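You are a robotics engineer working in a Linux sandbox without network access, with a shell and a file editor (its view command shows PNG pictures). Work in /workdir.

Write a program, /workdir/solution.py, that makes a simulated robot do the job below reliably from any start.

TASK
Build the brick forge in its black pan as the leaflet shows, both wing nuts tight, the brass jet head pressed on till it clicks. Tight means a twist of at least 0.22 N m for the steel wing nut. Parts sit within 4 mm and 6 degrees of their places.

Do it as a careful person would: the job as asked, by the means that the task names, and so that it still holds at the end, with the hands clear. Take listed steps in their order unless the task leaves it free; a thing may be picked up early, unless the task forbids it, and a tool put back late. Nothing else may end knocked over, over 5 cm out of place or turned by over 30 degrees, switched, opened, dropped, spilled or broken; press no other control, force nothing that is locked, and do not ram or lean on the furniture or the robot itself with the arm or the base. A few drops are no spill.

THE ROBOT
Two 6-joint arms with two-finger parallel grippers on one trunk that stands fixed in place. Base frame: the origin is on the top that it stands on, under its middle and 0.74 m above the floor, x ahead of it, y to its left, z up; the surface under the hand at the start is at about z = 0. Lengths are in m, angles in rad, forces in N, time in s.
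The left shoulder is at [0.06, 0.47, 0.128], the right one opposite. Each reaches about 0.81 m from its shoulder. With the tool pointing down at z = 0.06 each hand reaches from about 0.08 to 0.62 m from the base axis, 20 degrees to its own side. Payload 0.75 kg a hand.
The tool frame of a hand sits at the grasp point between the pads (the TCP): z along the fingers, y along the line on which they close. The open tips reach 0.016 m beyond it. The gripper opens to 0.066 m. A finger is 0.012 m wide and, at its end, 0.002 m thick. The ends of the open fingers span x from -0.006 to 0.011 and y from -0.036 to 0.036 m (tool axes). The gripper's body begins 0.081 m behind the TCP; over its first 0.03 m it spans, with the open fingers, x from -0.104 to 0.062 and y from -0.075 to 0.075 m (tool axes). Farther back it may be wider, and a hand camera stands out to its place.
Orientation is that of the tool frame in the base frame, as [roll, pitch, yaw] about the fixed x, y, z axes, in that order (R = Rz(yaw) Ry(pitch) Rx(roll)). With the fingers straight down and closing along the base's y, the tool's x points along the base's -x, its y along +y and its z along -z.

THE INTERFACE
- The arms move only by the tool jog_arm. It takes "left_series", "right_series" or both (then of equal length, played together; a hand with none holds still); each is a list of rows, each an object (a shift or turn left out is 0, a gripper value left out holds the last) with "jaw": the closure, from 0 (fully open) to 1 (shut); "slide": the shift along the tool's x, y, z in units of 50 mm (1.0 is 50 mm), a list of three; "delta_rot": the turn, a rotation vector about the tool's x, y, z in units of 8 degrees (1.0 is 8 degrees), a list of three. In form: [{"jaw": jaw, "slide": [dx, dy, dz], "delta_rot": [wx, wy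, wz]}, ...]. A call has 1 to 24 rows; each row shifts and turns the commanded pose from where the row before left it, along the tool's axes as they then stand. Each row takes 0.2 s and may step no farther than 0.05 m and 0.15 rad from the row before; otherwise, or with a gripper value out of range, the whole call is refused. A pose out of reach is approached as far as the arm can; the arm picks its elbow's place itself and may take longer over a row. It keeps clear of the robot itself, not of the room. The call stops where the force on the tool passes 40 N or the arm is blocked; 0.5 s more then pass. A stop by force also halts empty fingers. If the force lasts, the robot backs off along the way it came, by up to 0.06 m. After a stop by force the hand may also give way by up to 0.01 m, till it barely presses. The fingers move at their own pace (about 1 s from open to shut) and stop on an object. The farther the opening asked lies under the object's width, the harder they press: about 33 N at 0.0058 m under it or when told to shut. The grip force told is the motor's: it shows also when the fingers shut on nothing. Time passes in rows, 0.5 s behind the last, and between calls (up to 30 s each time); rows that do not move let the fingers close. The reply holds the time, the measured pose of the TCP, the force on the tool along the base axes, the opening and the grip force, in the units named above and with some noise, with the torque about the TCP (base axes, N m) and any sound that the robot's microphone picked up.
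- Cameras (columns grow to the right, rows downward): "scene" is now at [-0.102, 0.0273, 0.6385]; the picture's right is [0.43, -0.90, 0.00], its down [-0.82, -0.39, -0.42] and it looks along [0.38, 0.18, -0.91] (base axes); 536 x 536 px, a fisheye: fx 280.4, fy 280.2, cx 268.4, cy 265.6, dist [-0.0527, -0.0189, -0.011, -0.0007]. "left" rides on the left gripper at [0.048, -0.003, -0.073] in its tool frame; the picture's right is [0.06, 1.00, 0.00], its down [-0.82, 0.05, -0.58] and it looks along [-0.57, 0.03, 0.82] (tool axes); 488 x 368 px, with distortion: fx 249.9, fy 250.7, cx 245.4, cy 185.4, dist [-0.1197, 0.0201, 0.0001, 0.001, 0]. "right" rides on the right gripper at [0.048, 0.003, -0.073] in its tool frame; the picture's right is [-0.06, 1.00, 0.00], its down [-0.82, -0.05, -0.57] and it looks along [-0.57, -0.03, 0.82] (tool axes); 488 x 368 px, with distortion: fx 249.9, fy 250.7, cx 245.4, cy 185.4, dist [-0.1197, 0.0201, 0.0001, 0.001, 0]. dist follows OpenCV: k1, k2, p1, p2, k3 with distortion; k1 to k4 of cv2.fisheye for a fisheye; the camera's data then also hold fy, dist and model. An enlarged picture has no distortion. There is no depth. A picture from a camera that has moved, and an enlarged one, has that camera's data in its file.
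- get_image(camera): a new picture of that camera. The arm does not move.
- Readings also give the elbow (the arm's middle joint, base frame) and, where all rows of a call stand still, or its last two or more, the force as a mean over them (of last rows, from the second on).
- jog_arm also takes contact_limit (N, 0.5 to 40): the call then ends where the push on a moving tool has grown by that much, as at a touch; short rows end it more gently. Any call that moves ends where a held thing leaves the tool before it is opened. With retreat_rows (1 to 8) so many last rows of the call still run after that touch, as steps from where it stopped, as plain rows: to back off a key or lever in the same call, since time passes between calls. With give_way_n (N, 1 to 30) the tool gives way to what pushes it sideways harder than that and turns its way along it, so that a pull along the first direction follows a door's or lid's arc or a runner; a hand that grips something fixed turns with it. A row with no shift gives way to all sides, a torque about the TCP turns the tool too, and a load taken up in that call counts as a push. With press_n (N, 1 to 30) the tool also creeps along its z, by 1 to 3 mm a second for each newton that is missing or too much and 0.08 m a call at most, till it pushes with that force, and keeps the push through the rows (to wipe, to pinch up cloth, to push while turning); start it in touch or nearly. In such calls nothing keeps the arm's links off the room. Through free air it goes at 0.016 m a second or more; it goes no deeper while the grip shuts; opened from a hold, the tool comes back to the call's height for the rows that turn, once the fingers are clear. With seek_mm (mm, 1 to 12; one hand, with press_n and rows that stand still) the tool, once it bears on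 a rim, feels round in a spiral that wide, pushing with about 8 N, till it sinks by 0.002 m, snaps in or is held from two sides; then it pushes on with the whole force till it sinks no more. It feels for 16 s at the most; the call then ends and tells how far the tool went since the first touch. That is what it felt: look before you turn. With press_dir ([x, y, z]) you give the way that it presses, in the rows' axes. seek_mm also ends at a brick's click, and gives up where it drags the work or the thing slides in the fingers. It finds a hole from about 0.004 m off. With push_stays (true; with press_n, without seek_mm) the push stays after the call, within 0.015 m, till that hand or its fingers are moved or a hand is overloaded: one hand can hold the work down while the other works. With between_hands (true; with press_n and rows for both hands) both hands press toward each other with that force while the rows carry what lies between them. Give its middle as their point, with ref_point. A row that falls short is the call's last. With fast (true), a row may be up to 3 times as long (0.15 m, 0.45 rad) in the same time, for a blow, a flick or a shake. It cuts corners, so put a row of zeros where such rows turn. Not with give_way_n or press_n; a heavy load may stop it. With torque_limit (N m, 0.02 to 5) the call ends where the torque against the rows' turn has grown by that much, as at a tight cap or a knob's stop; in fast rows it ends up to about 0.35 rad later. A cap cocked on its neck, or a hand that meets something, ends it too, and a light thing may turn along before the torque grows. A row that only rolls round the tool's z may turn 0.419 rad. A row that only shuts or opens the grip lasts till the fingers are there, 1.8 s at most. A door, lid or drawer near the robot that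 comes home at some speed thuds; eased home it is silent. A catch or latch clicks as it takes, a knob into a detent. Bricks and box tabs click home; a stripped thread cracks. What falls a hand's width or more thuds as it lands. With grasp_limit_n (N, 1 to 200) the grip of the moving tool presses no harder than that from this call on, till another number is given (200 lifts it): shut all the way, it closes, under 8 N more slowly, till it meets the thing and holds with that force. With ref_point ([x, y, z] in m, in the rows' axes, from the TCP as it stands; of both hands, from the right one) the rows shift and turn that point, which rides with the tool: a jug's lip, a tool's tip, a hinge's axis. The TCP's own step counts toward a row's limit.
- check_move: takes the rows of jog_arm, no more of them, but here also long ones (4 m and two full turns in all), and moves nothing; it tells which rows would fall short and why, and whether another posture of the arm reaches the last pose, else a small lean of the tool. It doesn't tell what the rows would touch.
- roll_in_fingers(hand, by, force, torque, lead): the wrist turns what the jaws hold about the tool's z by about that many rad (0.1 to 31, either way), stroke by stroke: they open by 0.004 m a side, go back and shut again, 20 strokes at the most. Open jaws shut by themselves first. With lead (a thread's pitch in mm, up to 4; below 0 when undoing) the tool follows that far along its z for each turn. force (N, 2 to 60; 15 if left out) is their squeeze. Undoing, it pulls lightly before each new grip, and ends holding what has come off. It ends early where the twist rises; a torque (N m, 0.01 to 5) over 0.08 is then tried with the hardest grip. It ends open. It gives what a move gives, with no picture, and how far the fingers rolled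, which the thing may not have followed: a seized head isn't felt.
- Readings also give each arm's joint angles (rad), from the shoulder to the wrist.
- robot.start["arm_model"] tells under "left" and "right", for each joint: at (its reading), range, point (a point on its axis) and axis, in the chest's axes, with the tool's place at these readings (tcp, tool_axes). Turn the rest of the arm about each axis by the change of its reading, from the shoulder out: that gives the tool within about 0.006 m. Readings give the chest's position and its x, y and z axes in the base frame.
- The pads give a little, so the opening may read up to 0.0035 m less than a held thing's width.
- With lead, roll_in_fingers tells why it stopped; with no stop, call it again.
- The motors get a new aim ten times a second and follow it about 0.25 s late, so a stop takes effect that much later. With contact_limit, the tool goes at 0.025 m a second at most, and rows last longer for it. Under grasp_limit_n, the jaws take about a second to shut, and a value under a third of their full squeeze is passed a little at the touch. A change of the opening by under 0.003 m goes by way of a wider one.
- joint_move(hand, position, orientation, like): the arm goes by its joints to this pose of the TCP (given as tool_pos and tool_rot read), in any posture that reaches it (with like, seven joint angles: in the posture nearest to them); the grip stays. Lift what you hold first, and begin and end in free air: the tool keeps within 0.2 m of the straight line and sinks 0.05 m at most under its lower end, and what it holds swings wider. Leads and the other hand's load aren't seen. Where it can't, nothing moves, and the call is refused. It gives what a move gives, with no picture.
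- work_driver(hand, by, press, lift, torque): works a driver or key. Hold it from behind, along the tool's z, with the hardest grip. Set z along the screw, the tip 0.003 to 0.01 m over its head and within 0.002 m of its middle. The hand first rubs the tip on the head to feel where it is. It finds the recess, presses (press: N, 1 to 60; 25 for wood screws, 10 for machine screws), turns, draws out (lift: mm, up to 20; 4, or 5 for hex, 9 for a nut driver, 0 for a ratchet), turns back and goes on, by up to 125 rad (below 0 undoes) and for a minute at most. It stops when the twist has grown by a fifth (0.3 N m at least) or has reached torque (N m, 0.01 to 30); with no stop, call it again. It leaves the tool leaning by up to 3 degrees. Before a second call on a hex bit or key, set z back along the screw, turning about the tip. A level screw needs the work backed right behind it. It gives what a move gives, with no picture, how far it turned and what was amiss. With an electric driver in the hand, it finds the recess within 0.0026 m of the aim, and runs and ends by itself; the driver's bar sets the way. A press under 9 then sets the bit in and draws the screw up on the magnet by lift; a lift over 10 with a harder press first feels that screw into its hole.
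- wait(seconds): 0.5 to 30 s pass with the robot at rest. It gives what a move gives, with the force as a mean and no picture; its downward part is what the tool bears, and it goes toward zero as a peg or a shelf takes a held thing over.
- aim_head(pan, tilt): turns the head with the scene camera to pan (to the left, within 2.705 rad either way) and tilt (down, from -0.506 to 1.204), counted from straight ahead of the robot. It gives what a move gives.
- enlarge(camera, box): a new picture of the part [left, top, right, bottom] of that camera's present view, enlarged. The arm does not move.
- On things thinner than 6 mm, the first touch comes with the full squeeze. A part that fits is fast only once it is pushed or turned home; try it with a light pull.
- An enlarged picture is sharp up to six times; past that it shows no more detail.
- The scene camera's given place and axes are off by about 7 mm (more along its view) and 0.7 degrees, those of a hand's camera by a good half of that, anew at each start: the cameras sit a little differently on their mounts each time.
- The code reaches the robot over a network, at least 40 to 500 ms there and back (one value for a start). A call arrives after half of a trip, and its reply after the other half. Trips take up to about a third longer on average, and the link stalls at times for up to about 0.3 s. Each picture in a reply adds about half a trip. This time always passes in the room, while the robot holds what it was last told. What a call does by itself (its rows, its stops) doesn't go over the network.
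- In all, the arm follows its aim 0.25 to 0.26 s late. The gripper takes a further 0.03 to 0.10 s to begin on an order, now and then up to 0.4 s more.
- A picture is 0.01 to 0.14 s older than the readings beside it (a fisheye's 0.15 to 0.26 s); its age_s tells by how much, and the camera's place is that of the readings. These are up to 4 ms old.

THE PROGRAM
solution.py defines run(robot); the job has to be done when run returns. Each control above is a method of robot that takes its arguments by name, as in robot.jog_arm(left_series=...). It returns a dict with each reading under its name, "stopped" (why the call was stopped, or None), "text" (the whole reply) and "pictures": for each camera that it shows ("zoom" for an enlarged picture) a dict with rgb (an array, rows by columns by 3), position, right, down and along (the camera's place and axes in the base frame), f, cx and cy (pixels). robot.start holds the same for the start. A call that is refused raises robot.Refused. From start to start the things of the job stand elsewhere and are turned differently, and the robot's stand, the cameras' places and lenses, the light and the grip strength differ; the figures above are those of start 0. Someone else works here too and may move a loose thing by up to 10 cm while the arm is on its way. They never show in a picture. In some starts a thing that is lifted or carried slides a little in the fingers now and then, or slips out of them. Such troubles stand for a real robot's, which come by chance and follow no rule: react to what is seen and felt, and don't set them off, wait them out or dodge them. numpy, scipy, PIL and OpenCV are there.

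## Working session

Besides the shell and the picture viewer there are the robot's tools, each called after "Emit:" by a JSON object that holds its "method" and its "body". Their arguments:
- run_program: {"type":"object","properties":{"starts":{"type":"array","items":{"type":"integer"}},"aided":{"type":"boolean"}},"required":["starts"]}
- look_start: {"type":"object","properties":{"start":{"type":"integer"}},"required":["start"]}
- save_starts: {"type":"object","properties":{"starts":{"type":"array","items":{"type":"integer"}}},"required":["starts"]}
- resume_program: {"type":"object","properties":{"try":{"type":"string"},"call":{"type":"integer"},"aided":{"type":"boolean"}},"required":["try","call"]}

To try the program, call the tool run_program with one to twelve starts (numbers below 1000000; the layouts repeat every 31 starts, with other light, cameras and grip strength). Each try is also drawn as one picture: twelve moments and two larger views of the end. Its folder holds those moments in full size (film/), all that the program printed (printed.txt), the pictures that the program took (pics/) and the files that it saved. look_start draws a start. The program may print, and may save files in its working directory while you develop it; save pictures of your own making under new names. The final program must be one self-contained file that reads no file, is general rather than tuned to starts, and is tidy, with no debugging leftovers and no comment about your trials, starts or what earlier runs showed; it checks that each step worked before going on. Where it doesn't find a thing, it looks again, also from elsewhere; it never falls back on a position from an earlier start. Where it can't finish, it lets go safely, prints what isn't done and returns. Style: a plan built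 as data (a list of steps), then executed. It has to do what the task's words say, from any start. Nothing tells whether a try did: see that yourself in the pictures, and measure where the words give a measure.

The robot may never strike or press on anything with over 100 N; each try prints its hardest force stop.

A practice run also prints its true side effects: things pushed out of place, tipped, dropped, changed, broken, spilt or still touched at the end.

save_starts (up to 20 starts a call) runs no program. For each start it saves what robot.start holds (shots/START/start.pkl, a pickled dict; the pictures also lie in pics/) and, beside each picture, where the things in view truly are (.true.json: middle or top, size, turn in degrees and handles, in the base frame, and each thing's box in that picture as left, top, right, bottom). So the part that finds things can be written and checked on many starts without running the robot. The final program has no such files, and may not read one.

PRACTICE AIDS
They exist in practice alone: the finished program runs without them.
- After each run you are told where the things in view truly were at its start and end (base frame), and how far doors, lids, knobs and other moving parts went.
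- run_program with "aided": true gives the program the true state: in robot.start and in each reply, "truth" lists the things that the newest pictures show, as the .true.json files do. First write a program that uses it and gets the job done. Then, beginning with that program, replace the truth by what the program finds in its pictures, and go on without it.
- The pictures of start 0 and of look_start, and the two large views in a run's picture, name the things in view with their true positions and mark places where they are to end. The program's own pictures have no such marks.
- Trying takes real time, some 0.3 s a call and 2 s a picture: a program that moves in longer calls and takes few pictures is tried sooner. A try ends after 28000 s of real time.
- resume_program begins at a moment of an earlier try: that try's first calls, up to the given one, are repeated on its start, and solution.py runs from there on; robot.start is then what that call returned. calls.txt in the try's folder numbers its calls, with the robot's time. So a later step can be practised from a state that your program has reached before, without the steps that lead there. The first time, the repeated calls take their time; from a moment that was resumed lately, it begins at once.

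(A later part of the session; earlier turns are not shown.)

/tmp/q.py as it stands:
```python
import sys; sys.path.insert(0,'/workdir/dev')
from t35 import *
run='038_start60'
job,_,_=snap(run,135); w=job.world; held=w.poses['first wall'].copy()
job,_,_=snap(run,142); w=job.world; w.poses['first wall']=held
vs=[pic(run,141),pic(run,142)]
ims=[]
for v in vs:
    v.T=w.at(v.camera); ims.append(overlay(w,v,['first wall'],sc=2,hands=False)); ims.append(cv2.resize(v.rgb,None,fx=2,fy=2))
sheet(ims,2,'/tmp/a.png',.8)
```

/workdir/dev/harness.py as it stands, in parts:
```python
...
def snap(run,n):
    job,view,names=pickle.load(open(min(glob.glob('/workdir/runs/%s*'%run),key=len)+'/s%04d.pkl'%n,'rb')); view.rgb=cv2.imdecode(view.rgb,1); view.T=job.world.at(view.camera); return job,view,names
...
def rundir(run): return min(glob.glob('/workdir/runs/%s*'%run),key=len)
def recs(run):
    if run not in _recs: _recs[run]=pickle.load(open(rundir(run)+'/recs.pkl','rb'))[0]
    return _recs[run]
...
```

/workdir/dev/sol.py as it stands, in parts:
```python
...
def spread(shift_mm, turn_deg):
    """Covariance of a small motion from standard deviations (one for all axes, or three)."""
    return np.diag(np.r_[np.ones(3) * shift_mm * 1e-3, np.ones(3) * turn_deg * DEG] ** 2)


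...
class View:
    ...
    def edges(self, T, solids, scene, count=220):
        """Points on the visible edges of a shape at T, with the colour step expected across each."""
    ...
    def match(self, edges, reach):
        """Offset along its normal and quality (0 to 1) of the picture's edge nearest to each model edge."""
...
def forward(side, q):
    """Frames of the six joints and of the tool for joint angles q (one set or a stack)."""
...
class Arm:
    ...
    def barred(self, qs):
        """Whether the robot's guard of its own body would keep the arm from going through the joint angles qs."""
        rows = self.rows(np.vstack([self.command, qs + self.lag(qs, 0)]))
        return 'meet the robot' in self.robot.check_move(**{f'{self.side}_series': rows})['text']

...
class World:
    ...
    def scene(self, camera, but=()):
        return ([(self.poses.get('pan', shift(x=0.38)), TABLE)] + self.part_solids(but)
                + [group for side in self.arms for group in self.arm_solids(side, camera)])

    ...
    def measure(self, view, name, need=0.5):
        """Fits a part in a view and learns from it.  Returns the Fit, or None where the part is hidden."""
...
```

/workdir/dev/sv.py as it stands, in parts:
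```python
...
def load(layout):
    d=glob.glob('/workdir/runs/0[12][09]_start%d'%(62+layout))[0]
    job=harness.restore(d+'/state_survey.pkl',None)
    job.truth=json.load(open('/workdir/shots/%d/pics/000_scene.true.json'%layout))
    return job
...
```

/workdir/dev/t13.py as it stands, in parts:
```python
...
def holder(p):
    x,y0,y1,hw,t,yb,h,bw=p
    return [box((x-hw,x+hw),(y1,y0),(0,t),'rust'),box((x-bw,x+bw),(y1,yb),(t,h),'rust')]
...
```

View /tmp/a.png

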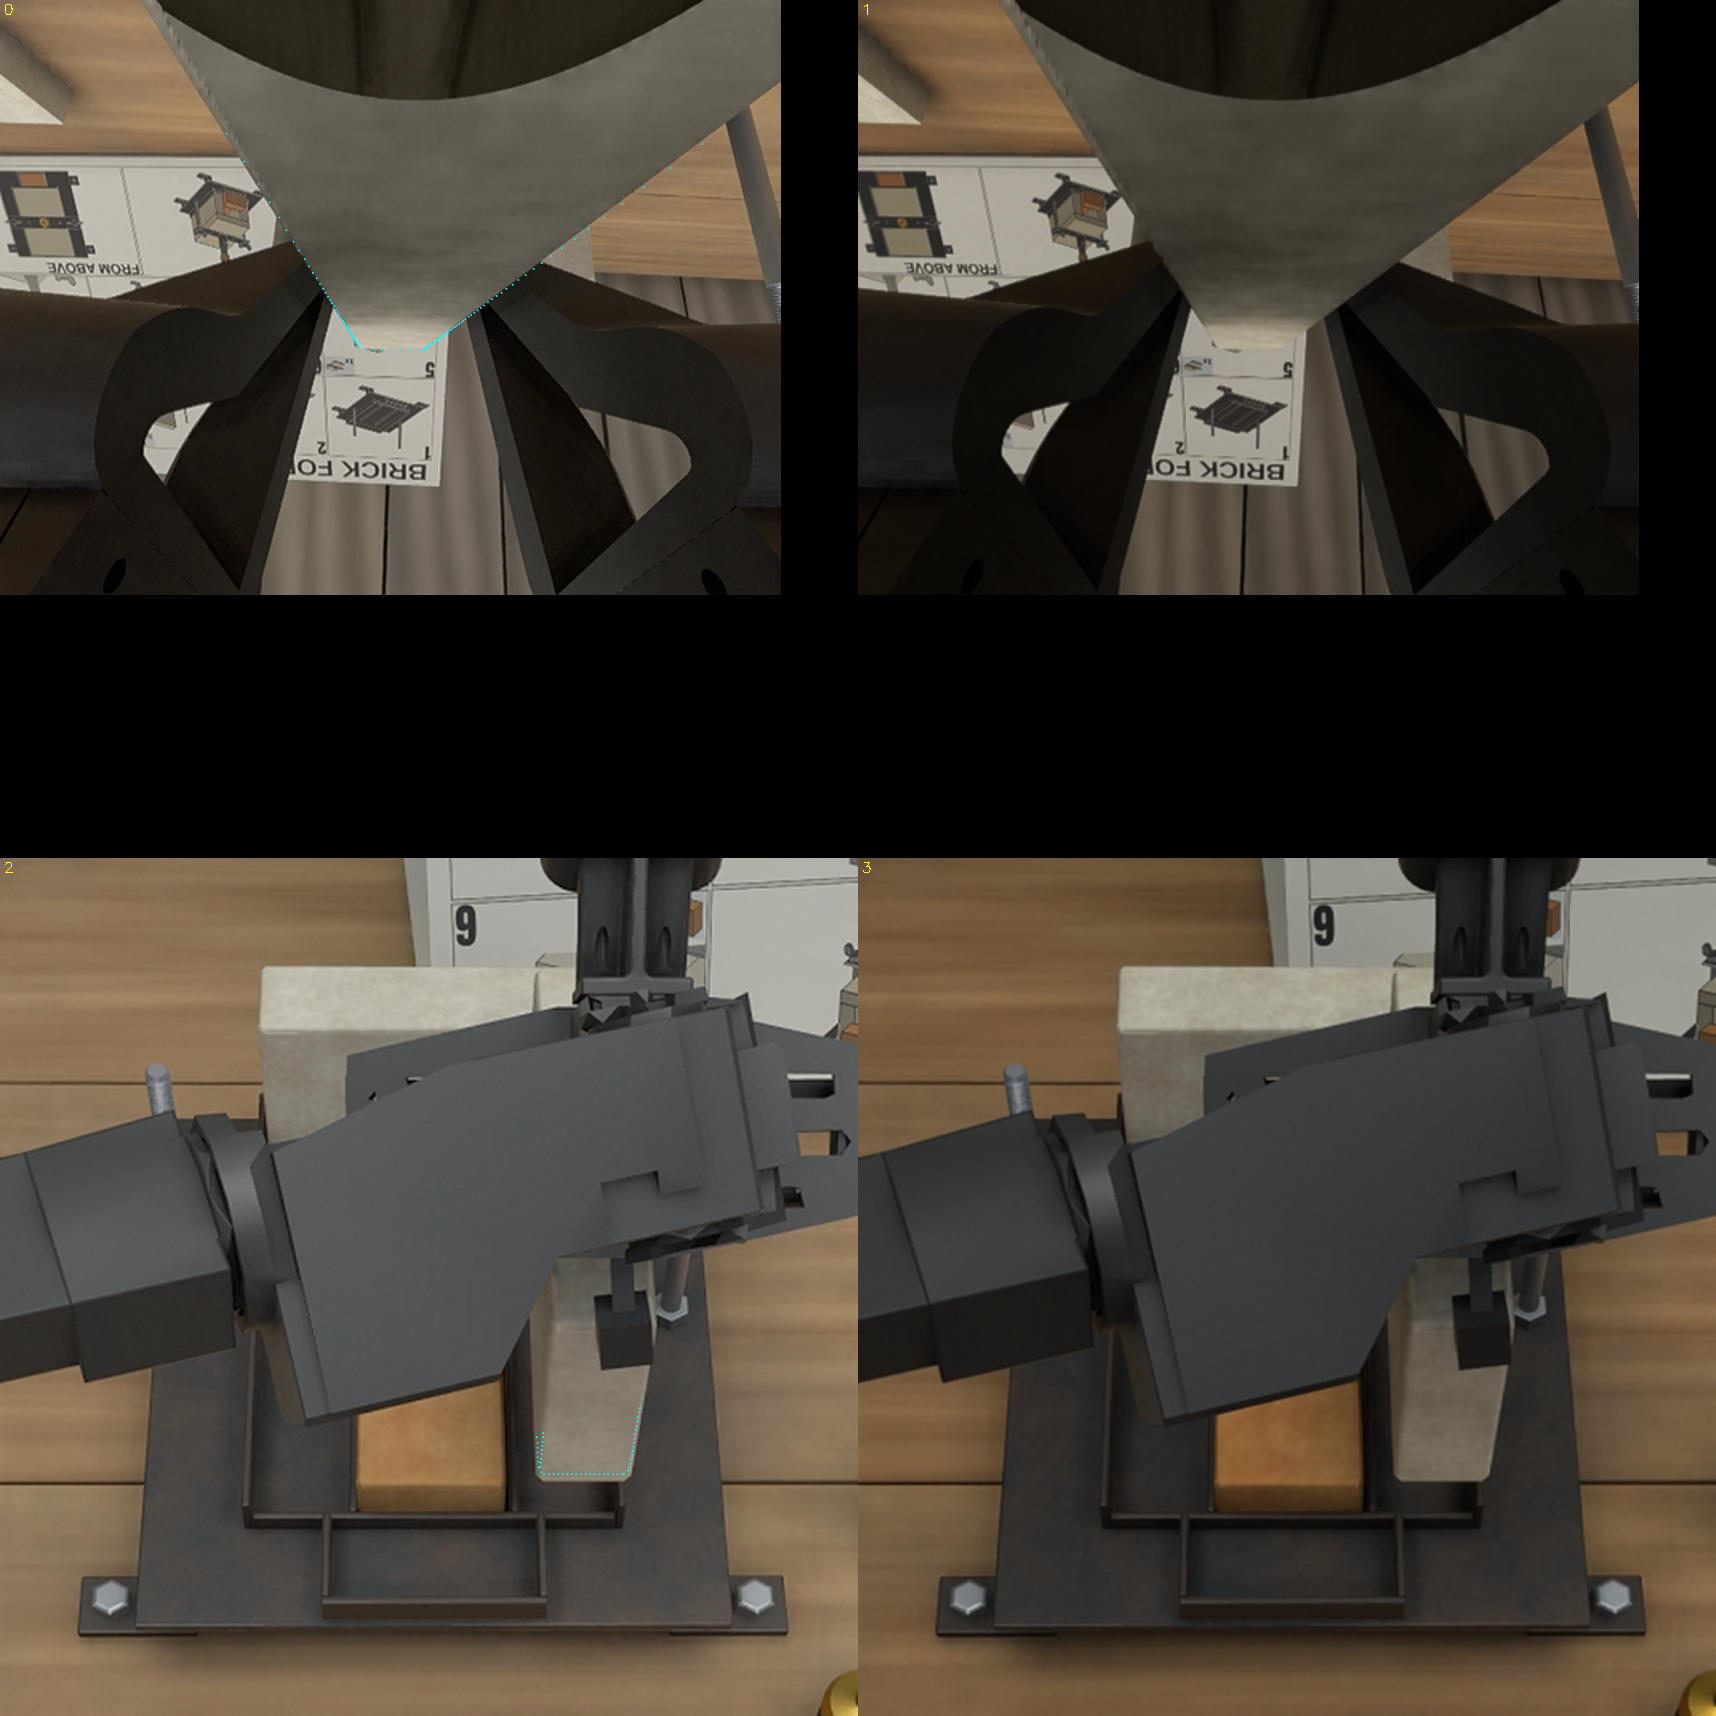

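```bash
cd /workdir/dev; export OMP_NUM_THREADS=1 OPENBLAS_NUM_THREADS=1; cat >> /tmp/q.py <<'E'
job,_,_=snap(run,135); w0=job.world; k=w0.slot['first wall']; P0=w0.P[k,k].copy()
w.put('first wall',held,spread(.3,.3)); w.holder['first wall']='left'
for v in vs:
    f=w.measure(v,'first wall',np.inf); print(f.share,f.count,f.motion*MM)
v=vs[0]; T=w.at('first wall'); e=v.edges(T,SHAPES['wall'],w.scene('left',['first wall'])); o,q=v.match(e,3)
for i in range(0,len(o),3): print(e.pixels[i].round(),e.steps[i].round(2),o[i].round(1),q[i].round(2))
E
python /tmp/q.py; cat /tmp/o1
```

```text
0.5709729539941293 61.50070410966873 [-0.09  0.07 -0.19  0.03 -0.07  0.08]
0.8573175584875969 28.150000002235174 [ 1.21  0.67 -2.06 -0.07  0.13 -0.1 ]
[434.  92.] [-0.35  0.86  0.5 ] -1.7 1.0
[367. 142.] [-0.35  0.86  0.5 ] -0.5 0.0
[334. 167.] [-1.64 -0.06  0.05] -0.9 1.0
[314. 181.] [-1.64 -0.06  0.05] -0.7 1.0
[301. 191.] [-1.64 -0.06  0.05] -0.5 1.0
[292. 197.] [-1.64 -0.06  0.05] -0.5 1.0
[285. 203.] [-0.58 -0.02  0.03] -0.5 1.0
[280. 206.] [-0.58 -0.02  0.03] 1.8 1.0
[275. 210.] [-0.34 -0.23 -0.08] -0.1 0.0
[272. 212.] [-0.34 -0.23 -0.08] -1.3 0.23
[269. 214.] [-0.34 -0.23 -0.08] 0.0 0.13
[266. 216.] [-0.38 -0.23 -0.08] -0.3 0.22
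[264. 218.] [-0.38 -0.23 -0.08] -0.9 0.28
[236. 218.] [0.38 0.23 0.08] -0.1 1.0
[263. 219.] [0.38 0.23 0.08] 1.9 0.25
[166. 124.] [0.34 0.23 0.08] 1.1 0.0
[188. 159.] [ 1.64  0.06 -0.05] -0.1 1.0
[200. 178.] [ 1.64  0.06 -0.05] 0.4 1.0
[207. 189.] [ 1.64  0.06 -0.05] 0.0 1.0
[212. 197.] [0.34 0.23 0.08] 1.4 0.14
[215. 203.] [0.34 0.23 0.08] -1.0 0.0
[218. 207.] [0.34 0.23 0.08] 0.9 0.04
[220. 210.] [0.34 0.23 0.08] 0.6 0.08
[222. 213.] [0.38 0.23 0.08] 0.2 1.0
[223. 215.] [0.38 0.23 0.08] 0.2 1.0
038_start57 73s ['second nut is nut 18'] {'second nut': 1.37}
038_start58 67s ['jet head is jet 15'] {}
```

```bash
cd /workdir; sed -n '/STEP lay the hearth/,$p' runs/038_start126/log.txt | grep -v "TEXT" | cut -c1-210 | head -90; cat dev/x4.py
```

```text
[32 80] STEP lay the hearth tile
[35 80] PICK tile left cost 2.5 lean -0 open 0.066 at [0.371, 0.154, -0.0] 157
[37 97]   mv left 6 err [-0.2, -0.8, 0.7, 0.2, -0.1, -0.3] F [5.0, -5.2, 1.7] 
[38 99]   mv left 6 err [0.2, 0.7, -1.0, 0.1, 0.1, 0.4] F [0.5, -0.9, 1.9] 
[40 99] look left | pan 0.61/133 [0.3, 0.5, 1.9, -0.2, 0.3, 0.1] 
[40 99] look scene | pan 0.66/142  
[40 99] look left | tile 0.58/153   TRUE d[1, 7, 0] tilt 1/0
[40 99] look scene | tile 0.94/106 [-1.1, 0.8, -0.5, -0.2, -0.1, -0.0]  TRUE d[1, 6, 0] tilt 1/0
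[40 99] look scene | tile 0.92/113   TRUE d[1, 5, 0] tilt 1/0
[40 99] look left | tile 0.90/152 [-0.5, -0.7, -1.8, 0.2, 0.1, -0.1]  TRUE d[2, 6, 0] tilt 1/0
[42 102]   mv left 3 err [-0.4, 0.3, -0.2, -0.1, 0.0, 0.1] F [-0.1, -0.7, 2.1] 
[43 102] look left | tile 0.94/145   TRUE d[2, 6, 0] tilt 1/0
[44 104]   mv left 4 err [-0.3, -0.5, 0.6, -0.1, -0.1, 0.2] F [0.0, -1.2, 2.0] 
[45 104] look left | tile 0.69/135   TRUE d[2, 6, 0] tilt 1/0
[48 108]   mv left 1 err [-5.5, 5.0, 0.1, 1.0, 1.3, -0.2] F [15.9, -16.4, -4.5] contact
[48 108] PRINT lay the hearth tile: the tile is wedged under the pan
[51 109] look left | tile 0.79/136 [-6.4, 0.2, -0.4, -0.3, 10.4, -0.1]  TRUE d[3, 5, -1] tilt 1/0
[51 109] look scene | tile 0.95/52 [1.1, -0.3, 0.3, -0.7, 0.1, -0.1]  TRUE d[2, 6, -1] tilt 1/1
[52 118]   mv left 1 err [0.6, -0.4, -1.5, 0.1, 0.0, 0.2] F [-2.4, 1.6, 8.2] contact
[56 123]   mv left 7 err [0.3, -0.4, 1.7, -0.1, -0.1, -0.5] F [1.2, -1.5, -2.0] 
[58 126]   mv left 6 err [0.5, -0.1, 0.4, 0.0, 0.0, -0.1] F [0.6, -0.8, -1.8] 
[60 129]   mv left 4 err [0.6, 0.3, 1.3, 0.0, -0.2, 0.1] F [0.5, -0.9, -2.6] 
[61 133]   mv left 14 err [-0.6, 0.2, 3.4, 0.1, 0.0, 0.1] F [-0.2, -0.2, -2.2] 
[68 133] PICK first wall left cost 0.0 lean -0 open 0.052 at [0.376, 0.268, 0.0] 19
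[71 147]   mv left 13 err [-0.2, 0.5, 0.4, -0.1, -0.0, -0.1] F [-4.0, 2.2, -1.8] 
[72 148]   mv left 2 err [-1.4, -0.8, -0.9, 0.1, 0.3, 0.2] F [0.7, 0.5, 2.2] 
[74 148] look left | pan 0.64/56 [1.2, -1.3, 0.7, -0.1, -0.0, -0.0] 
[74 148] look scene 
[74 148] look left | first wall 1.00/178 [-0.1, -0.4, -1.0, -0.1, -0.1, 0.0]  TRUE d[1, 6, -1] tilt 0/0
[74 148] look scene | first wall 0.94/147   TRUE d[1, 6, -1] tilt 0/0
[76 150]   mv left 3 err [0.4, 0.3, -0.3, 0.0, 0.1, -0.1] F [1.1, 0.1, 2.3] 
[77 150] look left | first wall 0.99/170   TRUE d[1, 5, -1] tilt 0/0
[78 152]   mv left 4 err [0.2, 0.5, -0.3, 0.3, 0.2, -0.1] F [0.4, -0.1, 2.0] 
[79 152] look left | first wall 0.95/159   TRUE d[1, 5, -1] tilt 0/0
[82 156]   mv left 4 err [0.0, 0.2, 2.1, -0.3, -0.4, 0.1] F [0.4, -2.0, -6.9] 
[84 156] look left | pan 0.45/12  
[84 156] look scene 
[84 156] look left | first wall 0.88/159   TRUE d[1, 5, -1] tilt 0/1
[84 156] look scene | first wall 0.85/92   TRUE d[1, 5, -1] tilt 0/1
[85 159]   mv left 3 err [0.2, -0.2, 1.1, -0.0, -0.0, 0.0] F [2.0, -0.5, -6.6] 
[87 167]   mv left 35 err [-0.3, -0.3, 1.5, -0.0, -0.1, 0.2] F [-1.1, 3.6, -4.0] 
[88 168]   mv left 1 err [-0.3, 1.0, -0.1, 0.3, 0.1, -0.3] F [0.5, -0.9, -1.3] 
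[90 168] look left | pan 0.71/56 [1.7, 2.2, 0.7, 0.1, -0.1, -0.1] 
[90 168] look scene 
[90 168] look left | first wall 0.84/155 [4.0, 0.5, 2.6, -0.3, -0.9, 0.1]  TRUE d[3, 6, 1] tilt 1/0
[90 168] look scene | first wall 0.86/105 [-1.6, 1.2, -0.9, 0.6, 0.6, 0.1]  TRUE d[3, 4, 0] tilt 1/1
[91 171]   mv left 2 err [-0.1, 0.8, -0.5, -0.2, 0.0, -0.1] F [0.3, 0.2, -1.2] 
[92 172]   mv left 5 err [-0.1, 0.7, -2.9, -0.0, -0.1, -0.1] F [-0.4, 1.7, 11.2] contact
[96 177]   mv left 7 err [0.0, -0.6, 1.4, -0.3, -0.0, -0.0] F [0.5, -0.7, -2.1] 
[98 177] look left | pan 0.84/60  
[98 177] look scene 
[98 177] look left | first wall 1.00/170 [-0.8, -0.8, -2.3, -0.2, -0.1, 0.1]  TRUE d[2, 4, -1] tilt 0/0
[98 177] look scene | first wall 0.89/120   TRUE d[2, 4, -1] tilt 0/0
[98 177] PICK DRAG tile left cost 0.3 at [0.373, 0.154, -0.0]
[100 181]   mv left 3 err [-0.4, 0.3, 0.6, 0.1, 0.1, -0.2] F [-0.3, -0.1, -3.5] 
[101 184]   mv left 7 err [0.5, -0.1, -0.0, -0.1, -0.1, -0.2] F [3.7, -4.2, -0.5] 
[102 186]   mv left 5 err [-0.8, 0.7, -0.6, 0.1, 0.1, 0.5] F [0.7, 0.5, 1.3] 
[104 186] look left | pan 0.67/138 [-0.2, -1.1, 1.4, -0.1, -0.1, 0.0] 
[104 186] look scene | pan 0.72/181  
[104 186] look left | tile 0.91/200   TRUE d[3, 4, 0] tilt 1/0
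[104 186] look scene | tile 0.95/77   TRUE d[3, 4, 0] tilt 1/0
[106 189]   mv left 3 err [-0.6, 0.5, -0.3, 0.3, 0.3, -0.4] F [0.6, 0.2, 1.9] 
[107 189] look left | tile 0.89/173   TRUE d[3, 4, 0] tilt 1/0
[108 190]   mv left 4 err [0.8, -0.3, 0.6, -0.2, -0.2, -0.0] F [-0.9, 0.9, 1.2] 
[109 190] look left | tile 0.89/144   TRUE d[3, 4, 0] tilt 1/0
[111 198] STOPPED stopped in row 23 (left hand): the arm was blocked (hand on something outside); the commanded pose is now the measured one
[111 198]   mv left 30 err [61.7, 36.1, 2.8, -1.3, -3.3, -21.5] F [-0.7, 0.5, 0.3] contact
[111 198] PRINT lay the hearth tile: the left arm was stopped in row 23 (left hand): the arm was blocked (hand on something outside); the commanded pose is now the measured one
[114 201]   mv left 5 err [1.0, -0.2, 2.8, -0.1, -0.5, -0.1] F [0.3, -0.4, -2.8] 
[117 205]   mv left 6 err [0.8, -0.4, 1.0, -0.0, -0.1, -0.1] F [0.8, -0.5, -2.4] 
[118 208]   mv left 13 err [0.8, 1.6, -0.0, 0.1, -0.0, 0.1] F [0.4, 0.3, -2.6] 
[125 208] PICK tile left cost 1.2 lean -20 open 0.066 at [0.38, 0.162, -0.0] 148
[127 218]   mv left 14 err [1.4, -0.2, 0.2, 0.1, -0.1, -0.1] F [-2.5, 3.5, -0.3] 
[128 220]   mv left 5 err [-1.7, 0.7, -1.1, 0.2, 0.2, 0.0] F [0.4, -0.4, 1.3] 
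[130 220] look left | pan 0.58/122  
[130 220] look scene | pan 0.76/175  
[130 220] look left | tile 0.82/121 [-1.9, 0.1, -1.0, 0.1, 0.0, -0.2]  TRUE d[4, 4, 0] tilt 1/0
[130 220] look scene | tile 0.92/88 [1.5, 0.3, -0.1, -0.2, -0.1, 0.1]  TRUE d[3, 5, 0] tilt 1/0
[132 222]   mv left 3 err [0.7, 0.9, 0.1, -0.0, -0.1, 0.0] F [0.5, -0.4, 3.3] 
[133 222] look left | tile 0.85/115   TRUE d[3, 5, 0] tilt 1/0
[134 224]   mv left 4 err [0.7, -0.3, 0.9, -0.1, -0.2, 0.1] F [-2.5, 2.8, 1.3] 
[135 224] look left | tile 0.90/130   TRUE d[3, 5, 0] tilt 1/0
[138 228]   mv left 1 err [-1.9, 6.1, 0.1, 0.5, 0.5, -0.0] F [11.8, -14.8, -5.7] contact
[139 229]   mv left 1 err [-3.9, 12.0, 0.1, 1.2, 1.1, 0.0] F [19.5, -23.0, -11.9] contact
[139 229] PRINT lay the hearth tile: the tile is wedged under the pan
[142 230] look left | tile 0.87/131 [-2.5, -0.0, -0.2, -0.3, -1.9, 0.2]  TRUE d[7, 3, 0] tilt 1/0
[142 230] look scene | tile 0.91/61 [3.3, 0.1, -0.2, -0.8, 0.1, 0.1]  TRUE d[4, 5, 0] tilt 1/1
[143 238]   mv left 1 err [0.5, -1.1, -1.8, -0.0, 0.1, 0.4] F [-4.6, 4.7, 11.7] contact
[147 243]   mv left 7 err [-0.2, -0.3, 0.6, -0.4, 0.2, -0.0] F [3.6, -3.5, -1.5] 
[149 246]   mv left 6 err [0.1, -0.8, 1.0, -0.3, -0.3, 0.1] F [0.8, 0.1, -2.5] 
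from x1 import *
def go(robot):
    patch(); job=restore(rundir('034_start2')+'/state_survey.pkl',robot); w=job.world
    for a in job.arms.values(): a.read(robot.start)
    T=w.at('tile')
    if T[0,0]>0: w.poses['tile']=T@turn(Z,np.pi)
    side='left'; arm=job.arms[side]
    tools=[shift(.062)@tool_pose(.022*Z,y) for y in (0,np.pi)]
    tool=min(tools,key=lambda t:abs(backward(side,w.at('tile')@t)[5]))
    approach(job,'tile',side,tool,OPEN); arm.grip(0); arm.rest()
    T=w.at('tile'); H=w.tool(side); jam=apply(T,(-.075,.0,0)); push=0
    for k in range(26):
        r=w.tool(side)[:3,3]-jam; r0=H[:3,3]-jam; ang=wrap(np.arctan2(r[1],r[0])-np.arctan2(r0[1],r0[0]))
        f=np.linalg.norm(arm.force); push+=.004 if f<25 else .0015 if f<33 else 0 if f<36 else -.001
        tang=np.cross(unit(r*(1,1,0)),Z)
        G=pose(p=tang*push+unit(r*(1,1,0))*.004)@pose(p=jam)@turn(Z,ang)@pose(p=-jam)@H@turn(Z,min(k,5)*DEG)
        s=arm.follow(w.joints(side,G[None]),False)
        log('W',k,'push %.0f ang %.1f hand %.1f'%(push*1e3,ang/DEG,wrap(heading(w.tool(side))-heading(H))/DEG),'F',arm.force,'T',arm.torque,arm.opening,s)
        if k%3==2: log('TRUE',tr(job,'tile'))
        if s or ang<-25*DEG: break
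    arm.unload(); arm.grip(OPEN); log('TRUE',tr(job,'tile'))
run=guarded(go)
```

```bash
cd /workdir; grep -E "PICK|PRINT|STOPPED|contact" runs/038_start126/log.txt | sed -n '12,60p' | cut -c1-190; grep -E " W |TRUE" runs/037_start2/log.txt | tail -36 | cut -c1-190; cd dev; cat top.py | head -30; python - <<'E'
from harness import *
for r in recs('038_start126'):
    if r[0] in (110,111): print(r[0],r[3]['text'][:900])
E
```

```text
[138 228]   mv left 1 err [-1.9, 6.1, 0.1, 0.5, 0.5, -0.0] F [11.8, -14.8, -5.7] contact
[139 229]   mv left 1 err [-3.9, 12.0, 0.1, 1.2, 1.1, 0.0] F [19.5, -23.0, -11.9] contact
[139 229] PRINT lay the hearth tile: the tile is wedged under the pan
[143 238]   mv left 1 err [0.5, -1.1, -1.8, -0.0, 0.1, 0.4] F [-4.6, 4.7, 11.7] contact
[160 253] PICK DRAG tile left cost 0.0 at [0.38, 0.163, -0.0]
[172 276] STOPPED stopped in row 22 (left hand): the arm was blocked (hand on something outside); the commanded pose is now the measured one
[172 276]   mv left 30 err [74.3, 36.1, 1.6, -1.3, -4.9, -23.6] F [0.6, 0.2, -0.2] contact
[172 276] PRINT lay the hearth tile: the left arm was stopped in row 22 (left hand): the arm was blocked (hand on something outside); the commanded pose is now the measured one
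[186 286] PICK tile left cost 1.5 lean -20 open 0.066 at [0.383, 0.166, -0.0] 145
[199 306]   mv left 1 err [-1.9, 6.2, 0.0, 0.5, 0.6, -0.0] F [12.0, -13.5, -5.6] contact
[200 307]   mv left 1 err [-3.5, 12.1, 0.1, 1.2, 1.0, 0.3] F [18.9, -23.3, -12.8] contact
[200 307] PRINT lay the hearth tile: the tile is wedged under the pan
[204 320]   mv left 1 err [0.5, -1.4, -1.8, -0.1, 0.1, 0.4] F [-5.2, 5.5, 9.5] contact
[220 334] PICK DRAG tile left cost 0.0 at [0.382, 0.168, -0.0]
[232 357] STOPPED stopped in row 22 (left hand): the force on the tool passed its limit at 42 N (the readings are from after the stop); the commanded pose is now the measured one
[232 357]   mv left 30 err [82.4, 36.6, 2.9, -1.9, -5.6, -21.9] F [-1.3, 0.1, -0.8] contact
[232 357] PRINT lay the hearth tile: the left arm was stopped in row 22 (left hand): the force on the tool passed its limit at 42 N (the readings are from after the stop); the commanded pose
[248 367] PICK tile left cost 1.7 lean -20 open 0.066 at [0.385, 0.171, 0.0] 140
[261 393]   mv left 1 err [-0.2, 6.3, 0.0, 0.7, 0.5, 0.0] F [8.0, -11.9, -4.7] contact
[262 394]   mv left 1 err [-0.4, 12.7, -0.3, 1.3, 0.9, 0.3] F [16.5, -21.2, -12.1] contact
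[262 394] PRINT lay the hearth tile: the tile is wedged under the pan
[266 408]   mv left 2 err [1.0, -1.0, -1.9, -0.2, -0.1, 0.2] F [-5.8, 5.7, 9.1] contact
[282 421] PICK DRAG tile left cost 0.0 at [0.385, 0.173, 0.0]
[294 444] STOPPED stopped in row 21 (left hand): the force on the tool passed its limit at 40 N (the readings are from after the stop); the commanded pose is now the measured one
[294 444]   mv left 30 err [83.7, 32.0, 2.6, -2.2, -5.3, -21.7] F [2.8, -0.9, -0.4] contact
[294 444] PRINT lay the hearth tile: the left arm was stopped in row 21 (left hand): the force on the tool passed its limit at 40 N (the readings are from after the stop); the commanded pose
[294 444] PRINT Stopped: could not lay the hearth tile.  Not done: lay the hearth tile, stand the back wall, stand the right wall, stand the left wall, lay the roof on, start the left wing n
[38 96] look left | tile 0.80/190 [-0.0, -1.1, 0.2, -0.0, -0.1, 0.3]  TRUE d[0, 0, 0] tilt 1/0
[38 96] look scene | tile 0.93/80 [-0.1, 1.1, -0.6, -0.2, -0.1, -0.2]  TRUE d[-1, -1, 0] tilt 1/0
[40 99] look left | tile 0.75/150   TRUE d[-1, -1, 0] tilt 1/0
[42 101] look left | tile 0.76/146   TRUE d[-1, -1, 0] tilt 1/0
[45 106] W 0 push 4 ang 0.0 hand -0.1 F [  8.8 -12.5  -3.8] T [ 0.87 -0.1   0.06] 0.0516 None
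[46 108] W 1 push 8 ang -0.0 hand -0.1 F [ 10.2 -18.   -7.3] T [ 0.85 -0.6   0.25] 0.0516 None
[47 109] W 2 push 12 ang -0.1 hand -0.6 F [  9.9 -19.4 -10. ] T [ 0.77 -0.59  0.38] 0.0516 None
[48 109] TRUE [([0.371, 0.148, 0.012], -114.0, 1)]
[49 110] W 3 push 16 ang -0.3 hand -1.3 F [ 12.5 -21.4 -10.7] T [ 0.73 -0.33  0.49] 0.0516 None
[50 112] W 4 push 18 ang -1.0 hand -2.3 F [ 13.4 -23.4 -11.3] T [0.41 0.01 0.57] 0.0516 None
[51 113] W 5 push 19 ang -1.7 hand -3.5 F [ 12.2 -22.5 -11.7] T [ 0.13 -0.13  0.67] 0.0516 None
[52 113] TRUE [([0.373, 0.151, 0.012], -117.0, 1)]
[53 114] W 6 push 21 ang -2.9 hand -5.4 F [ 10.6 -22.3  -9.3] T [-0.05  0.08  0.5 ] 0.0516 None
[54 116] W 7 push 22 ang -4.9 hand -6.9 F [ 11.3 -23.9 -10.5] T [ 0.39 -0.04  0.61] 0.0516 None
[55 117] W 8 push 24 ang -6.3 hand -8.7 F [ 11.6 -23.9 -10.5] T [ 0.34 -0.12  0.55] 0.0516 None
[56 117] TRUE [([0.377, 0.156, 0.012], -122.0, 1)]
[57 118] W 9 push 25 ang -8.1 hand -10.1 F [ 11.3 -24.9  -9.6] T [ 0.46 -0.2   0.71] 0.0517 None
[58 119] W 10 push 27 ang -9.4 hand -10.8 F [  8.5 -24.3 -11.4] T [ 0.03 -0.41  0.88] 0.0516 None
[59 120] W 11 push 28 ang -10.1 hand -11.5 F [  7.4 -23.8 -10.9] T [ 0.1  -0.45  0.87] 0.0516 None
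[60 120] TRUE [([0.379, 0.159, 0.013], -124.0, 1)]
[61 122] W 12 push 30 ang -10.7 hand -12.8 F [  6.4 -24.   -9.1] T [ 0.54 -0.52  0.81] 0.0517 None
[62 123] W 13 push 31 ang -11.7 hand -13.5 F [  4.3 -24.2  -9.2] T [ 0.35 -0.63  0.88] 0.0517 None
[63 124] W 14 push 33 ang -12.5 hand -14.2 F [  7.1 -25.   -8.6] T [ 0.41 -0.19  0.86] 0.0517 None
[64 124] TRUE [([0.38, 0.162, 0.013], -126.0, 1)]
[65 126] W 15 push 34 ang -13.1 hand -15.2 F [  3.7 -21.8  -6.2] T [ 0.08 -0.25  0.81] 0.0517 None
[66 127] W 16 push 38 ang -14.1 hand -15.9 F [  2.1 -25.   -6.8] T [ 0.48 -0.49  0.98] 0.0517 None
[67 128] W 17 push 40 ang -14.9 hand -16.9 F [ -0.5 -23.6  -5.6] T [ 0.47 -0.57  0.97] 0.0517 None
[68 128] TRUE [([0.382, 0.165, 0.013], -129.0, 1)]
[69 130] W 18 push 44 ang -15.8 hand -18.3 F [ -6.3 -20.2  -1.2] T [ 0.55 -0.69  0.94] 0.0515 None
[70 131] W 19 push 48 ang -17.1 hand -19.5 F [ -9.5 -19.5   1.2] T [ 0.31 -0.64  1.  ] 0.052 None
[71 132] W 20 push 52 ang -18.0 hand -20.5 F [-15.  -16.9   2.3] T [ 0.24 -0.37  1.07] 0.052 None
[72 132] TRUE [([0.384, 0.168, 0.013], -132.0, 1)]
[73 134] W 21 push 56 ang -18.9 hand -22.3 F [-17.6 -15.3   3.5] T [ 0.42 -0.29  0.96] 0.0521 None
[74 135] W 22 push 60 ang -20.2 hand -23.9 F [-2.5  1.9 -0.8] T [-0.02 -0.15  0.02] 0.0521 stopped in row 1 (left hand): the arm was blocked (hand on something outside); the commanded pose i
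[77 138] TRUE [([0.385, 0.171, 0.013], -134.0, 1)]
from dv import *
def top(job,extra=(),S=900,x0=-.08,x1=.76,y=.62):
    w=job.world; im=np.full((int((x1-x0)*S),int(2*y*S),3),235,np.uint8)
    def px(P): return np.c_[(y-P[:,1])*S,(x1-P[:,0])*S].round().astype(np.int32)
    gs=[(apply(T,s.edges[:2].reshape(-1,3)),COLOURS.get(s.paint,(120,120,200))) for T,ss in list(w.part_solids())+list(extra) for s in ss]
    for P,c in sorted(gs,key=lambda g:g[0][:,2].max()):
        h=cv2.convexHull(px(P)); cv2.fillConvexPoly(im,h,c); cv2.polylines(im,[h],True,(0,0,0),1)
    for p in SHOULDERS.values():
        for r in (.58,.7): cv2.circle(im,tuple(px(p[None])[0].tolist()),int(r*S),(255,0,0),1)
    return im
110 time_s: 192.6
left_tool_pos: [0.3164, 0.1767, 0.0186]
left_tool_rot: [-3.108, -0.037, 2.775]
left_contact_force: [0.1, -1.4, 1.1]
left_torque: [0.03, 0.16, 0.05]
left_opening: 0.052
left_gripper_force: 33.3
left_joint angles: [0.829, 0.319, 0.0, 1.88, 0.058, 0.963, 0.428]
left_elbow: [0.1618, 0.3622, 0.3952]
right_tool_pos: [0.2742, -0.5148, 0.3185]
right_tool_rot: [-3.102, 0.002, 2.965]
right_contact_force: [0.1, 0.0, 0.7]
right_torque: [-0.01, 0.0, 0.03]
right_opening: 0.0662
right_gripper_force: 0.1
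right_joint angles: [-0.169, -0.417, 0.0, 1.677, -0.042, 1.881, -0.005]
right_elbow: [-0.0038, -0.4601, 0.4259]
left joints allow a turn about the tool's z of: [3.491, -2.618]
chest position: [0.0001, 0.0001, 0.128]
chest axes: [[1.0, 0.0, 0.0], [0.0, 1.0, 0.0], [0.0, 0.0, 1.0]]
head pan, tilt: [0.002, 1.101]
111 time_s: 197.8
left_tool_pos: [0.334, 0.1881, 0.0182]
left_tool_rot: [-3.06, -0.037, 2.361]
left_contact_force: [-0.7, 0.5, 0.3]
left_torque: [0.03, 0.15, 0.02]
left_opening: 0.0567
left_gripper_force: 32.8
left_joint angles: [0.759, 0.339, 0.0, 1.85, 0.098, 0.991, -0.077]
left_elbow: [0.1716, 0.3629, 0.3919]
right_tool_pos: [0.2742, -0.5148, 0.3185]
right_tool_rot: [-3.102, 0.002, 2.965]
right_contact_force: [0.4, 1.0, -0.5]
right_torque: [-0.03, 0.05, 0.0]
right_opening: 0.0662
right_gripper_force: 0.1
right_joint angles: [-0.169, -0.417, 0.0, 1.677, -0.042, 1.881, -0.005]
right_elbow: [-0.0038, -0.4601, 0.4259]
left joints allow a turn about the tool's z of: [2.967, -3.142]
chest position: [0.0001, 0.0001, 0.128]
chest axes: [[1.0, 0.0, 0.0], [0.0, 1.0, 0.0], [0.0, 0.0, 1.0]]
head pan, tilt: [0.002, 1.101]
stops so far: 1
stopped in row 23 (left hand): the arm was blocked (hand on some
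```

```bash
cd /workdir; cat dev/x1.py dev/x3.py | cut -c1-200; for r in 035 036; do echo $r; grep -E " W |\] TRUE| P " runs/${r}_start2/log.txt | tail -32 | cut -c1-150; done; cat /tmp/o1
```

```text
"""experiments: wedged tile; rolled grip"""
from harness import *
def tr(job,kind):
    t=job.robot.get_image(camera='scene').get('truth',[])
    return [(x['centre'],x['yaw'],x['tilt']) for x in t if x['name'] in KIND and KIND[x['name']][0]==kind]
def approach(job,name,side,tool,opening):
    w=job.world; job.arms[side].grip(opening)
    job.travel(side,w.at(name)@tool@shift(z=-HOVER)); w.loosen(name,NUDGED); job.look(side,name)
    for back,tol in ((0.035,.0015),(0,.001)):
        job.bring(side,w.at(name)@tool@shift(z=-back),tol); job.study(job.hand_view(side),[name])
def wedge(job):
    w=job.world; side='left'; arm=job.arms[side]; T=w.at('tile')
    if T[0,0]>0: w.poses['tile']=T@turn(Z,np.pi)
    tools=[shift(.05)@tool_pose(.026*Z,y) for y in (0,np.pi)]
    tool=min(tools,key=lambda t:abs(backward(side,w.at('tile')@t)[5]))
    approach(job,'tile',side,tool,OPEN); arm.grip(0); arm.rest()
    jam=apply(w.at('tile'),(-.069,.021,0)); H=w.tool(side)
    for sense in (-1,1,-1,1,-1,1):
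        H=w.tool(side)
        for k in range(1,9):
            G=pose(p=jam)@turn(Z,sense*k*2.5*DEG)@pose(p=-jam)@H
            s=arm.follow(w.joints(side,G[None]),False)
            log('W',sense,k,'hand %.1f'%(wrap(heading(w.tool(side))-heading(H))/DEG),'F',arm.force,'T',arm.torque,arm.opening,s)
            if s or np.linalg.norm(arm.force)>30: break
        log('TRUE',tr(job,'tile'))
        arm.unload()
    arm.grip(OPEN); log('TRUE',tr(job,'tile'))
def rolled(job):
    w=job.world; side='left'; arm=job.arms[side]; name='back wall'; T=w.at(name); obs=job.obstacles([name]); best=[]
    for yaw,lean,roll,dx in itertools.product((0,np.pi),np.array([0,10,20,-10,-20])*DEG,np.arange(-40,41,5)*DEG,(0,)):
        tool=shift(dx,0,.072)@turn(X,roll)@tool_pose(0*Z,yaw,lean)
        c=job.rate(side,np.array([T@tool,eased(side,T@tool@shift(z=-HOVER))]),OPEN,obs).max()
        best.append((c+abs(roll)*3+abs(lean),yaw,lean,roll,tool))
    c,yaw,lean,roll,tool=min(best,key=lambda r:r[0]); log('HOLD',c,yaw,lean/DEG,roll/DEG,gravity(side,backward(side,T@tool),0)[1])
    approach(job,name,side,tool,OPEN); log('TRUE',tr(job,'back'))
    arm.grip(0); arm.rest(); log('closed',arm.opening,arm.force,tr(job,'back')); job.hand_view(side)
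    T=w.at(name); way=unit((SHOULDERS[side]-T[:3,3])*(1,1,0)) if T[1,3]>.1 else unit(np.array([-1,.15,0]))
    goal=pose(p=way*.065)@T@shift(0,0,.072)@turn(X,roll*(0 if T[1,3]>.1 else .4))@tool_pose(0*Z,yaw,lean)
    Ts=line(w.tool(side),eased(side,goal),.004)
    for part in np.array_split(Ts,4):
        s=arm.follow(w.joints(side,part),False); log('drag',arm.opening,arm.force,s,tr(job,'back'))
    arm.unload(); arm.grip(OPEN); arm.rest(); log('open',tr(job,'back'))
    job.move(side,w.tool(side)@shift(z=-.05),.008); log('end',tr(job,'back'))
def go(robot):
    patch(); job=Job(robot); prepare(job); checkpoint(job,'survey'); log('MISSING',job.missing())
    for n in job.world.poses:
        if n not in('pan',): log('  ',n,vs_truth(job,n))
    T=job.world.at('back wall')
    if T[0,3]>.6 and abs(np.cos(heading(T)))<.8 and T[1,3]<.2: rolled(job)
    elif np.linalg.norm(job.world.at('tile')[:2,3]-(.37,.148))<.02: wedge(job)
run=guarded(go)
from x1 import *
def go(robot):
    patch(); job=restore(rundir('034_start2')+'/state_survey.pkl',robot); w=job.world
    for a in job.arms.values(): a.read(robot.start)
    side='left'; jam=apply(w.at('pan'),(0.04,0.1,0.02)); k=0
    job.arms[side].grip(OPEN)
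    for yaw,lean,d,z in ((-25,30,.07,.06),(-25,20,.0,.075),(-80,0,-.03,.07),(-40,35,.05,.05)):
        G=tool_pose(jam*(1,1,0)+rot(yaw*DEG*Z)@X*-d+z*Z,yaw*DEG,lean*DEG)
        c=job.rate(side,G[None],OPEN,job.obstacles())[0]; log('cost',c)
        if not np.isfinite(c): continue
        job.travel(side,G); v=job.hand_view(side); u=v.project(jam[None])[0]; log(u,v.size)
        cv2.imwrite('w%d.png'%k,v.rgb[...,::-1])
        u=u*np.array([488,368])/v.size; u=np.clip(u,70,(418,298))
        cv2.imwrite('z%d.png'%k,w.picture(side,np.r_[u-70,u+70]).rgb[...,::-1]); k+=1
    cv2.imwrite('z9.png',job.scene_view(jam+0.04*AROUND,50).rgb[...,::-1])
run=guarded(go)
035
[49 111] TRUE [([0.371, 0.149, 0.012], -114.0, 1)]
[54 117] TRUE [([0.371, 0.149, 0.012], -114.0, 1)]
[59 124] TRUE [([0.371, 0.149, 0.012], -114.0, 1)]
[65 129] TRUE [([0.371, 0.149, 0.012], -114.0, 1)]
[82 155] TRUE [([0.372, 0.151, 0.012], -115.0, 1)]
[87 162] TRUE [([0.372, 0.151, 0.012], -116.0, 1)]
[92 168] TRUE [([0.372, 0.152, 0.012], -116.0, 1)]
[97 175] TRUE [([0.372, 0.152, 0.012], -116.0, 1)]
[103 180] TRUE [([0.372, 0.152, 0.012], -116.0, 1)]
036
038_start57 73s ['second nut is nut 18'] {'second nut': 1.37}
038_start58 67s ['jet head is jet 15'] {}
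038_start59 71s ['jet head is jet 28'] {'leaflet': 1.54, 'second nut': 1.58}
```

```bash
cd /workdir; grep -nE "PICK|PRINT" runs/038_start55/log.txt | cut -c1-190 | head -30; python - <<'E'
import sys; sys.path.insert(0,'/workdir/dev')
from harness import *
for run in ['038_start%d'%n for n in range(51,62)]:
    R,M=pickle.load(open(rundir(run)+'/recs.pkl','rb'))
    e=[(m['n'],round(1e3*np.linalg.norm((forward(m['side'],m['aim'])[-1]-forward(m['side'],m['q'])[-1])[:3,3])),m['rows'],m['load']) for m in M if m['free'] and not m['stop']]
    print(run,[x for x in e if x[1]>=8][:14])
E
```

```text
24:[32 81] PICK tile left cost 1.2 lean -20 open 0.066 at [0.152, 0.095, -0.0] 117
67:[66 129] PICK back wall left cost 0.6 lean -34 open 0.052 at [0.434, 0.204, -0.0] 163
110:[102 170] PICK first wall left cost 0.9 lean -41 open 0.052 at [0.509, 0.406, -0.0] 120
153:[138 220] PICK second wall left cost 0.6 lean -20 open 0.052 at [0.295, 0.309, -0.0] 163
203:[182 270] PICK roof right cost 0.7 lean -34 open 0.048 at [0.365, -0.315, 0.0] 3
257:[224 327] PICK first nut left cost 0.1 lean -0 open 0.039 at [0.215, 0.238, -0.0] 15
317:[314 481] PICK second nut left cost 1.6 lean -34 open 0.025 at [0.331, 0.123, -0.0] 147
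359:[350 541] PICK second nut right cost 0.1 lean -0 open 0.039 at [0.17, -0.121, 0.0] 135
480:[576 889] PICK tube right cost 0.9 lean -34 open 0.041 at [0.09, -0.353, 0.0] 0
494:[587 907] PRINT put the burner tube in: the right arm was short of reach
507:[605 923] PICK tube right cost 1.2 lean -34 open 0.041 at [0.09, -0.353, 0.0] 3
551:[643 981] PRINT put the burner tube in: the right arm was short of reach
566:[673 1021] PICK tube right cost 2.3 lean -56 open 0.041 at [0.356, -0.186, 0.014] -163
598:[704 1102] PICK tube left cost 0.6 lean -34 open 0.041 at [0.171, 0.091, 0.0] 1
647:[745 1159] PICK jet head right cost 2.4 lean -56 open 0.050 at [0.206, -0.276, 0.015] 145
681:[779 1225] PICK jet head left cost 0.7 lean -27 open 0.050 at [0.201, -0.149, 0.0] 90
734:[830 1298] PICK door left cost 1.1 lean -0 open 0.052 at [0.22, -0.045, -0.0] 51
804:[884 1370] PRINT The forge is built.
038_start51 []
038_start52 [(406, 9, 6, 0)]
038_start53 []
038_start54 []
038_start55 [(632, 15, 44, 0.1), (633, 15, 1, 0.1), (636, 16, 2, 0.1), (637, 17, 6, 0.1), (638, 13, 6, 0.1), (639, 20, 5, 0.1), (640, 30, 8, 0.1), (641, 8, 11, 0.1), (642, 28, 2, 0.1), (649, 31, 1, 0.1), (650, 21, 2, 0.1), (805, 8, 28, 0.1)]
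038_start56 []
038_start57 [(251, 8, 3, 0.3), (255, 12, 1, 0.3), (273, 8, 2, 0.3), (274, 11, 4, 0.3), (276, 8, 2, 0.3), (286, 8, 1, 0.3), (287, 23, 3, 0.3), (288, 8, 8, 0.3), (299, 9, 2, 0.3), (300, 14, 4, 0.3), (432, 11, 2, 0.3), (434, 19, 2, 0.3), (435, 15, 7, 0.3), (436, 31, 6, 0.3)]
038_start58 [(271, 8, 2, 0.6), (435, 12, 3, 0.03), (436, 8, 5, 0.03)]
038_start59 [(738, 12, 25, 0.0)]
038_start60 [(849, 9, 6, 0)]
038_start61 []
```

```bash
cd /workdir; python - <<'E'
import sys; sys.path.insert(0,'/workdir/dev')
from harness import *
import collections,re
c=collections.Counter()
for run in ['038_start%d'%n for n in list(range(51,62))+[126]]:
    for r in recs(run):
        if r[1]=='check_move':
            t=r[3]['text']; k=re.sub(r'[-0-9.]+','#',t)[:330]
            if c[k]==0: print(run,r[0],t[:420].replace('\n',' | '))
            c[k]+=1
print(list(c.values()))
E
```

```text
038_start51 333 right hand would fall short: row 2, 3 (row 2: joint 6 at its end (1 is at the shoulder); short by 0.274 m and 1.204 rad; another posture of the arm reaches the last pose)
038_start51 337 left hand would fall short: row 1, 2 (row 1: joint 6 at its end (1 is at the shoulder); short by 0.384 m and 2.251 rad; another posture of the arm reaches the last pose)
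038_start52 31 every row is in reach
038_start52 331 left hand would fall short: row 1, 2, 3 (row 1: joint 6 at its end (1 is at the shoulder); short by 0.323 m and 2.304 rad; another posture of the arm reaches the last pose)
038_start52 380 right hand would fall short: row 2, 3 (row 2: joint 6 at its end (1 is at the shoulder); short by 0.257 m and 1.152 rad; no clear posture reaches the last pose from here; it does with the tool turned by [0.349, 0.384, 0.017] rad about the base axes)
038_start55 598 right hand would fall short: row 3 (row 3: the arm would meet the robot's body; short by 0.011 m and 0.0 rad; no clear posture reaches the last pose from here; it does with the tool turned by [-0.227, 0.367, -0.297] rad about the base axes)
038_start55 671 right hand would fall short: row 2, 3 (row 2: the arm would meet the robot's body; short by 0.05 m and 0.07 rad; another posture of the arm reaches the last pose)
038_start57 109 right hand would fall short: row 2, 3 (row 2: the arm would meet the other arm; short by 0.153 m and 0.646 rad; no clear posture reaches the last pose from here)
038_start59 697 right hand would fall short: row 2 (row 2: the arm would meet the robot's body; short by 0.023 m and 0.035 rad; another posture of the arm reaches the last pose)
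038_start60 991 left hand would fall short: row 2 (row 2: the arm would meet the robot's body; short by 0.018 m and 0.07 rad; another posture of the arm reaches the last pose)
038_start61 73 left hand would fall short: row 2, 3 (row 2: the arm would meet the robot's body; short by 0.014 m and 0.017 rad; another posture of the arm reaches the last pose)
[65, 39, 50, 15, 5, 7, 8, 1, 1, 1, 1]
```

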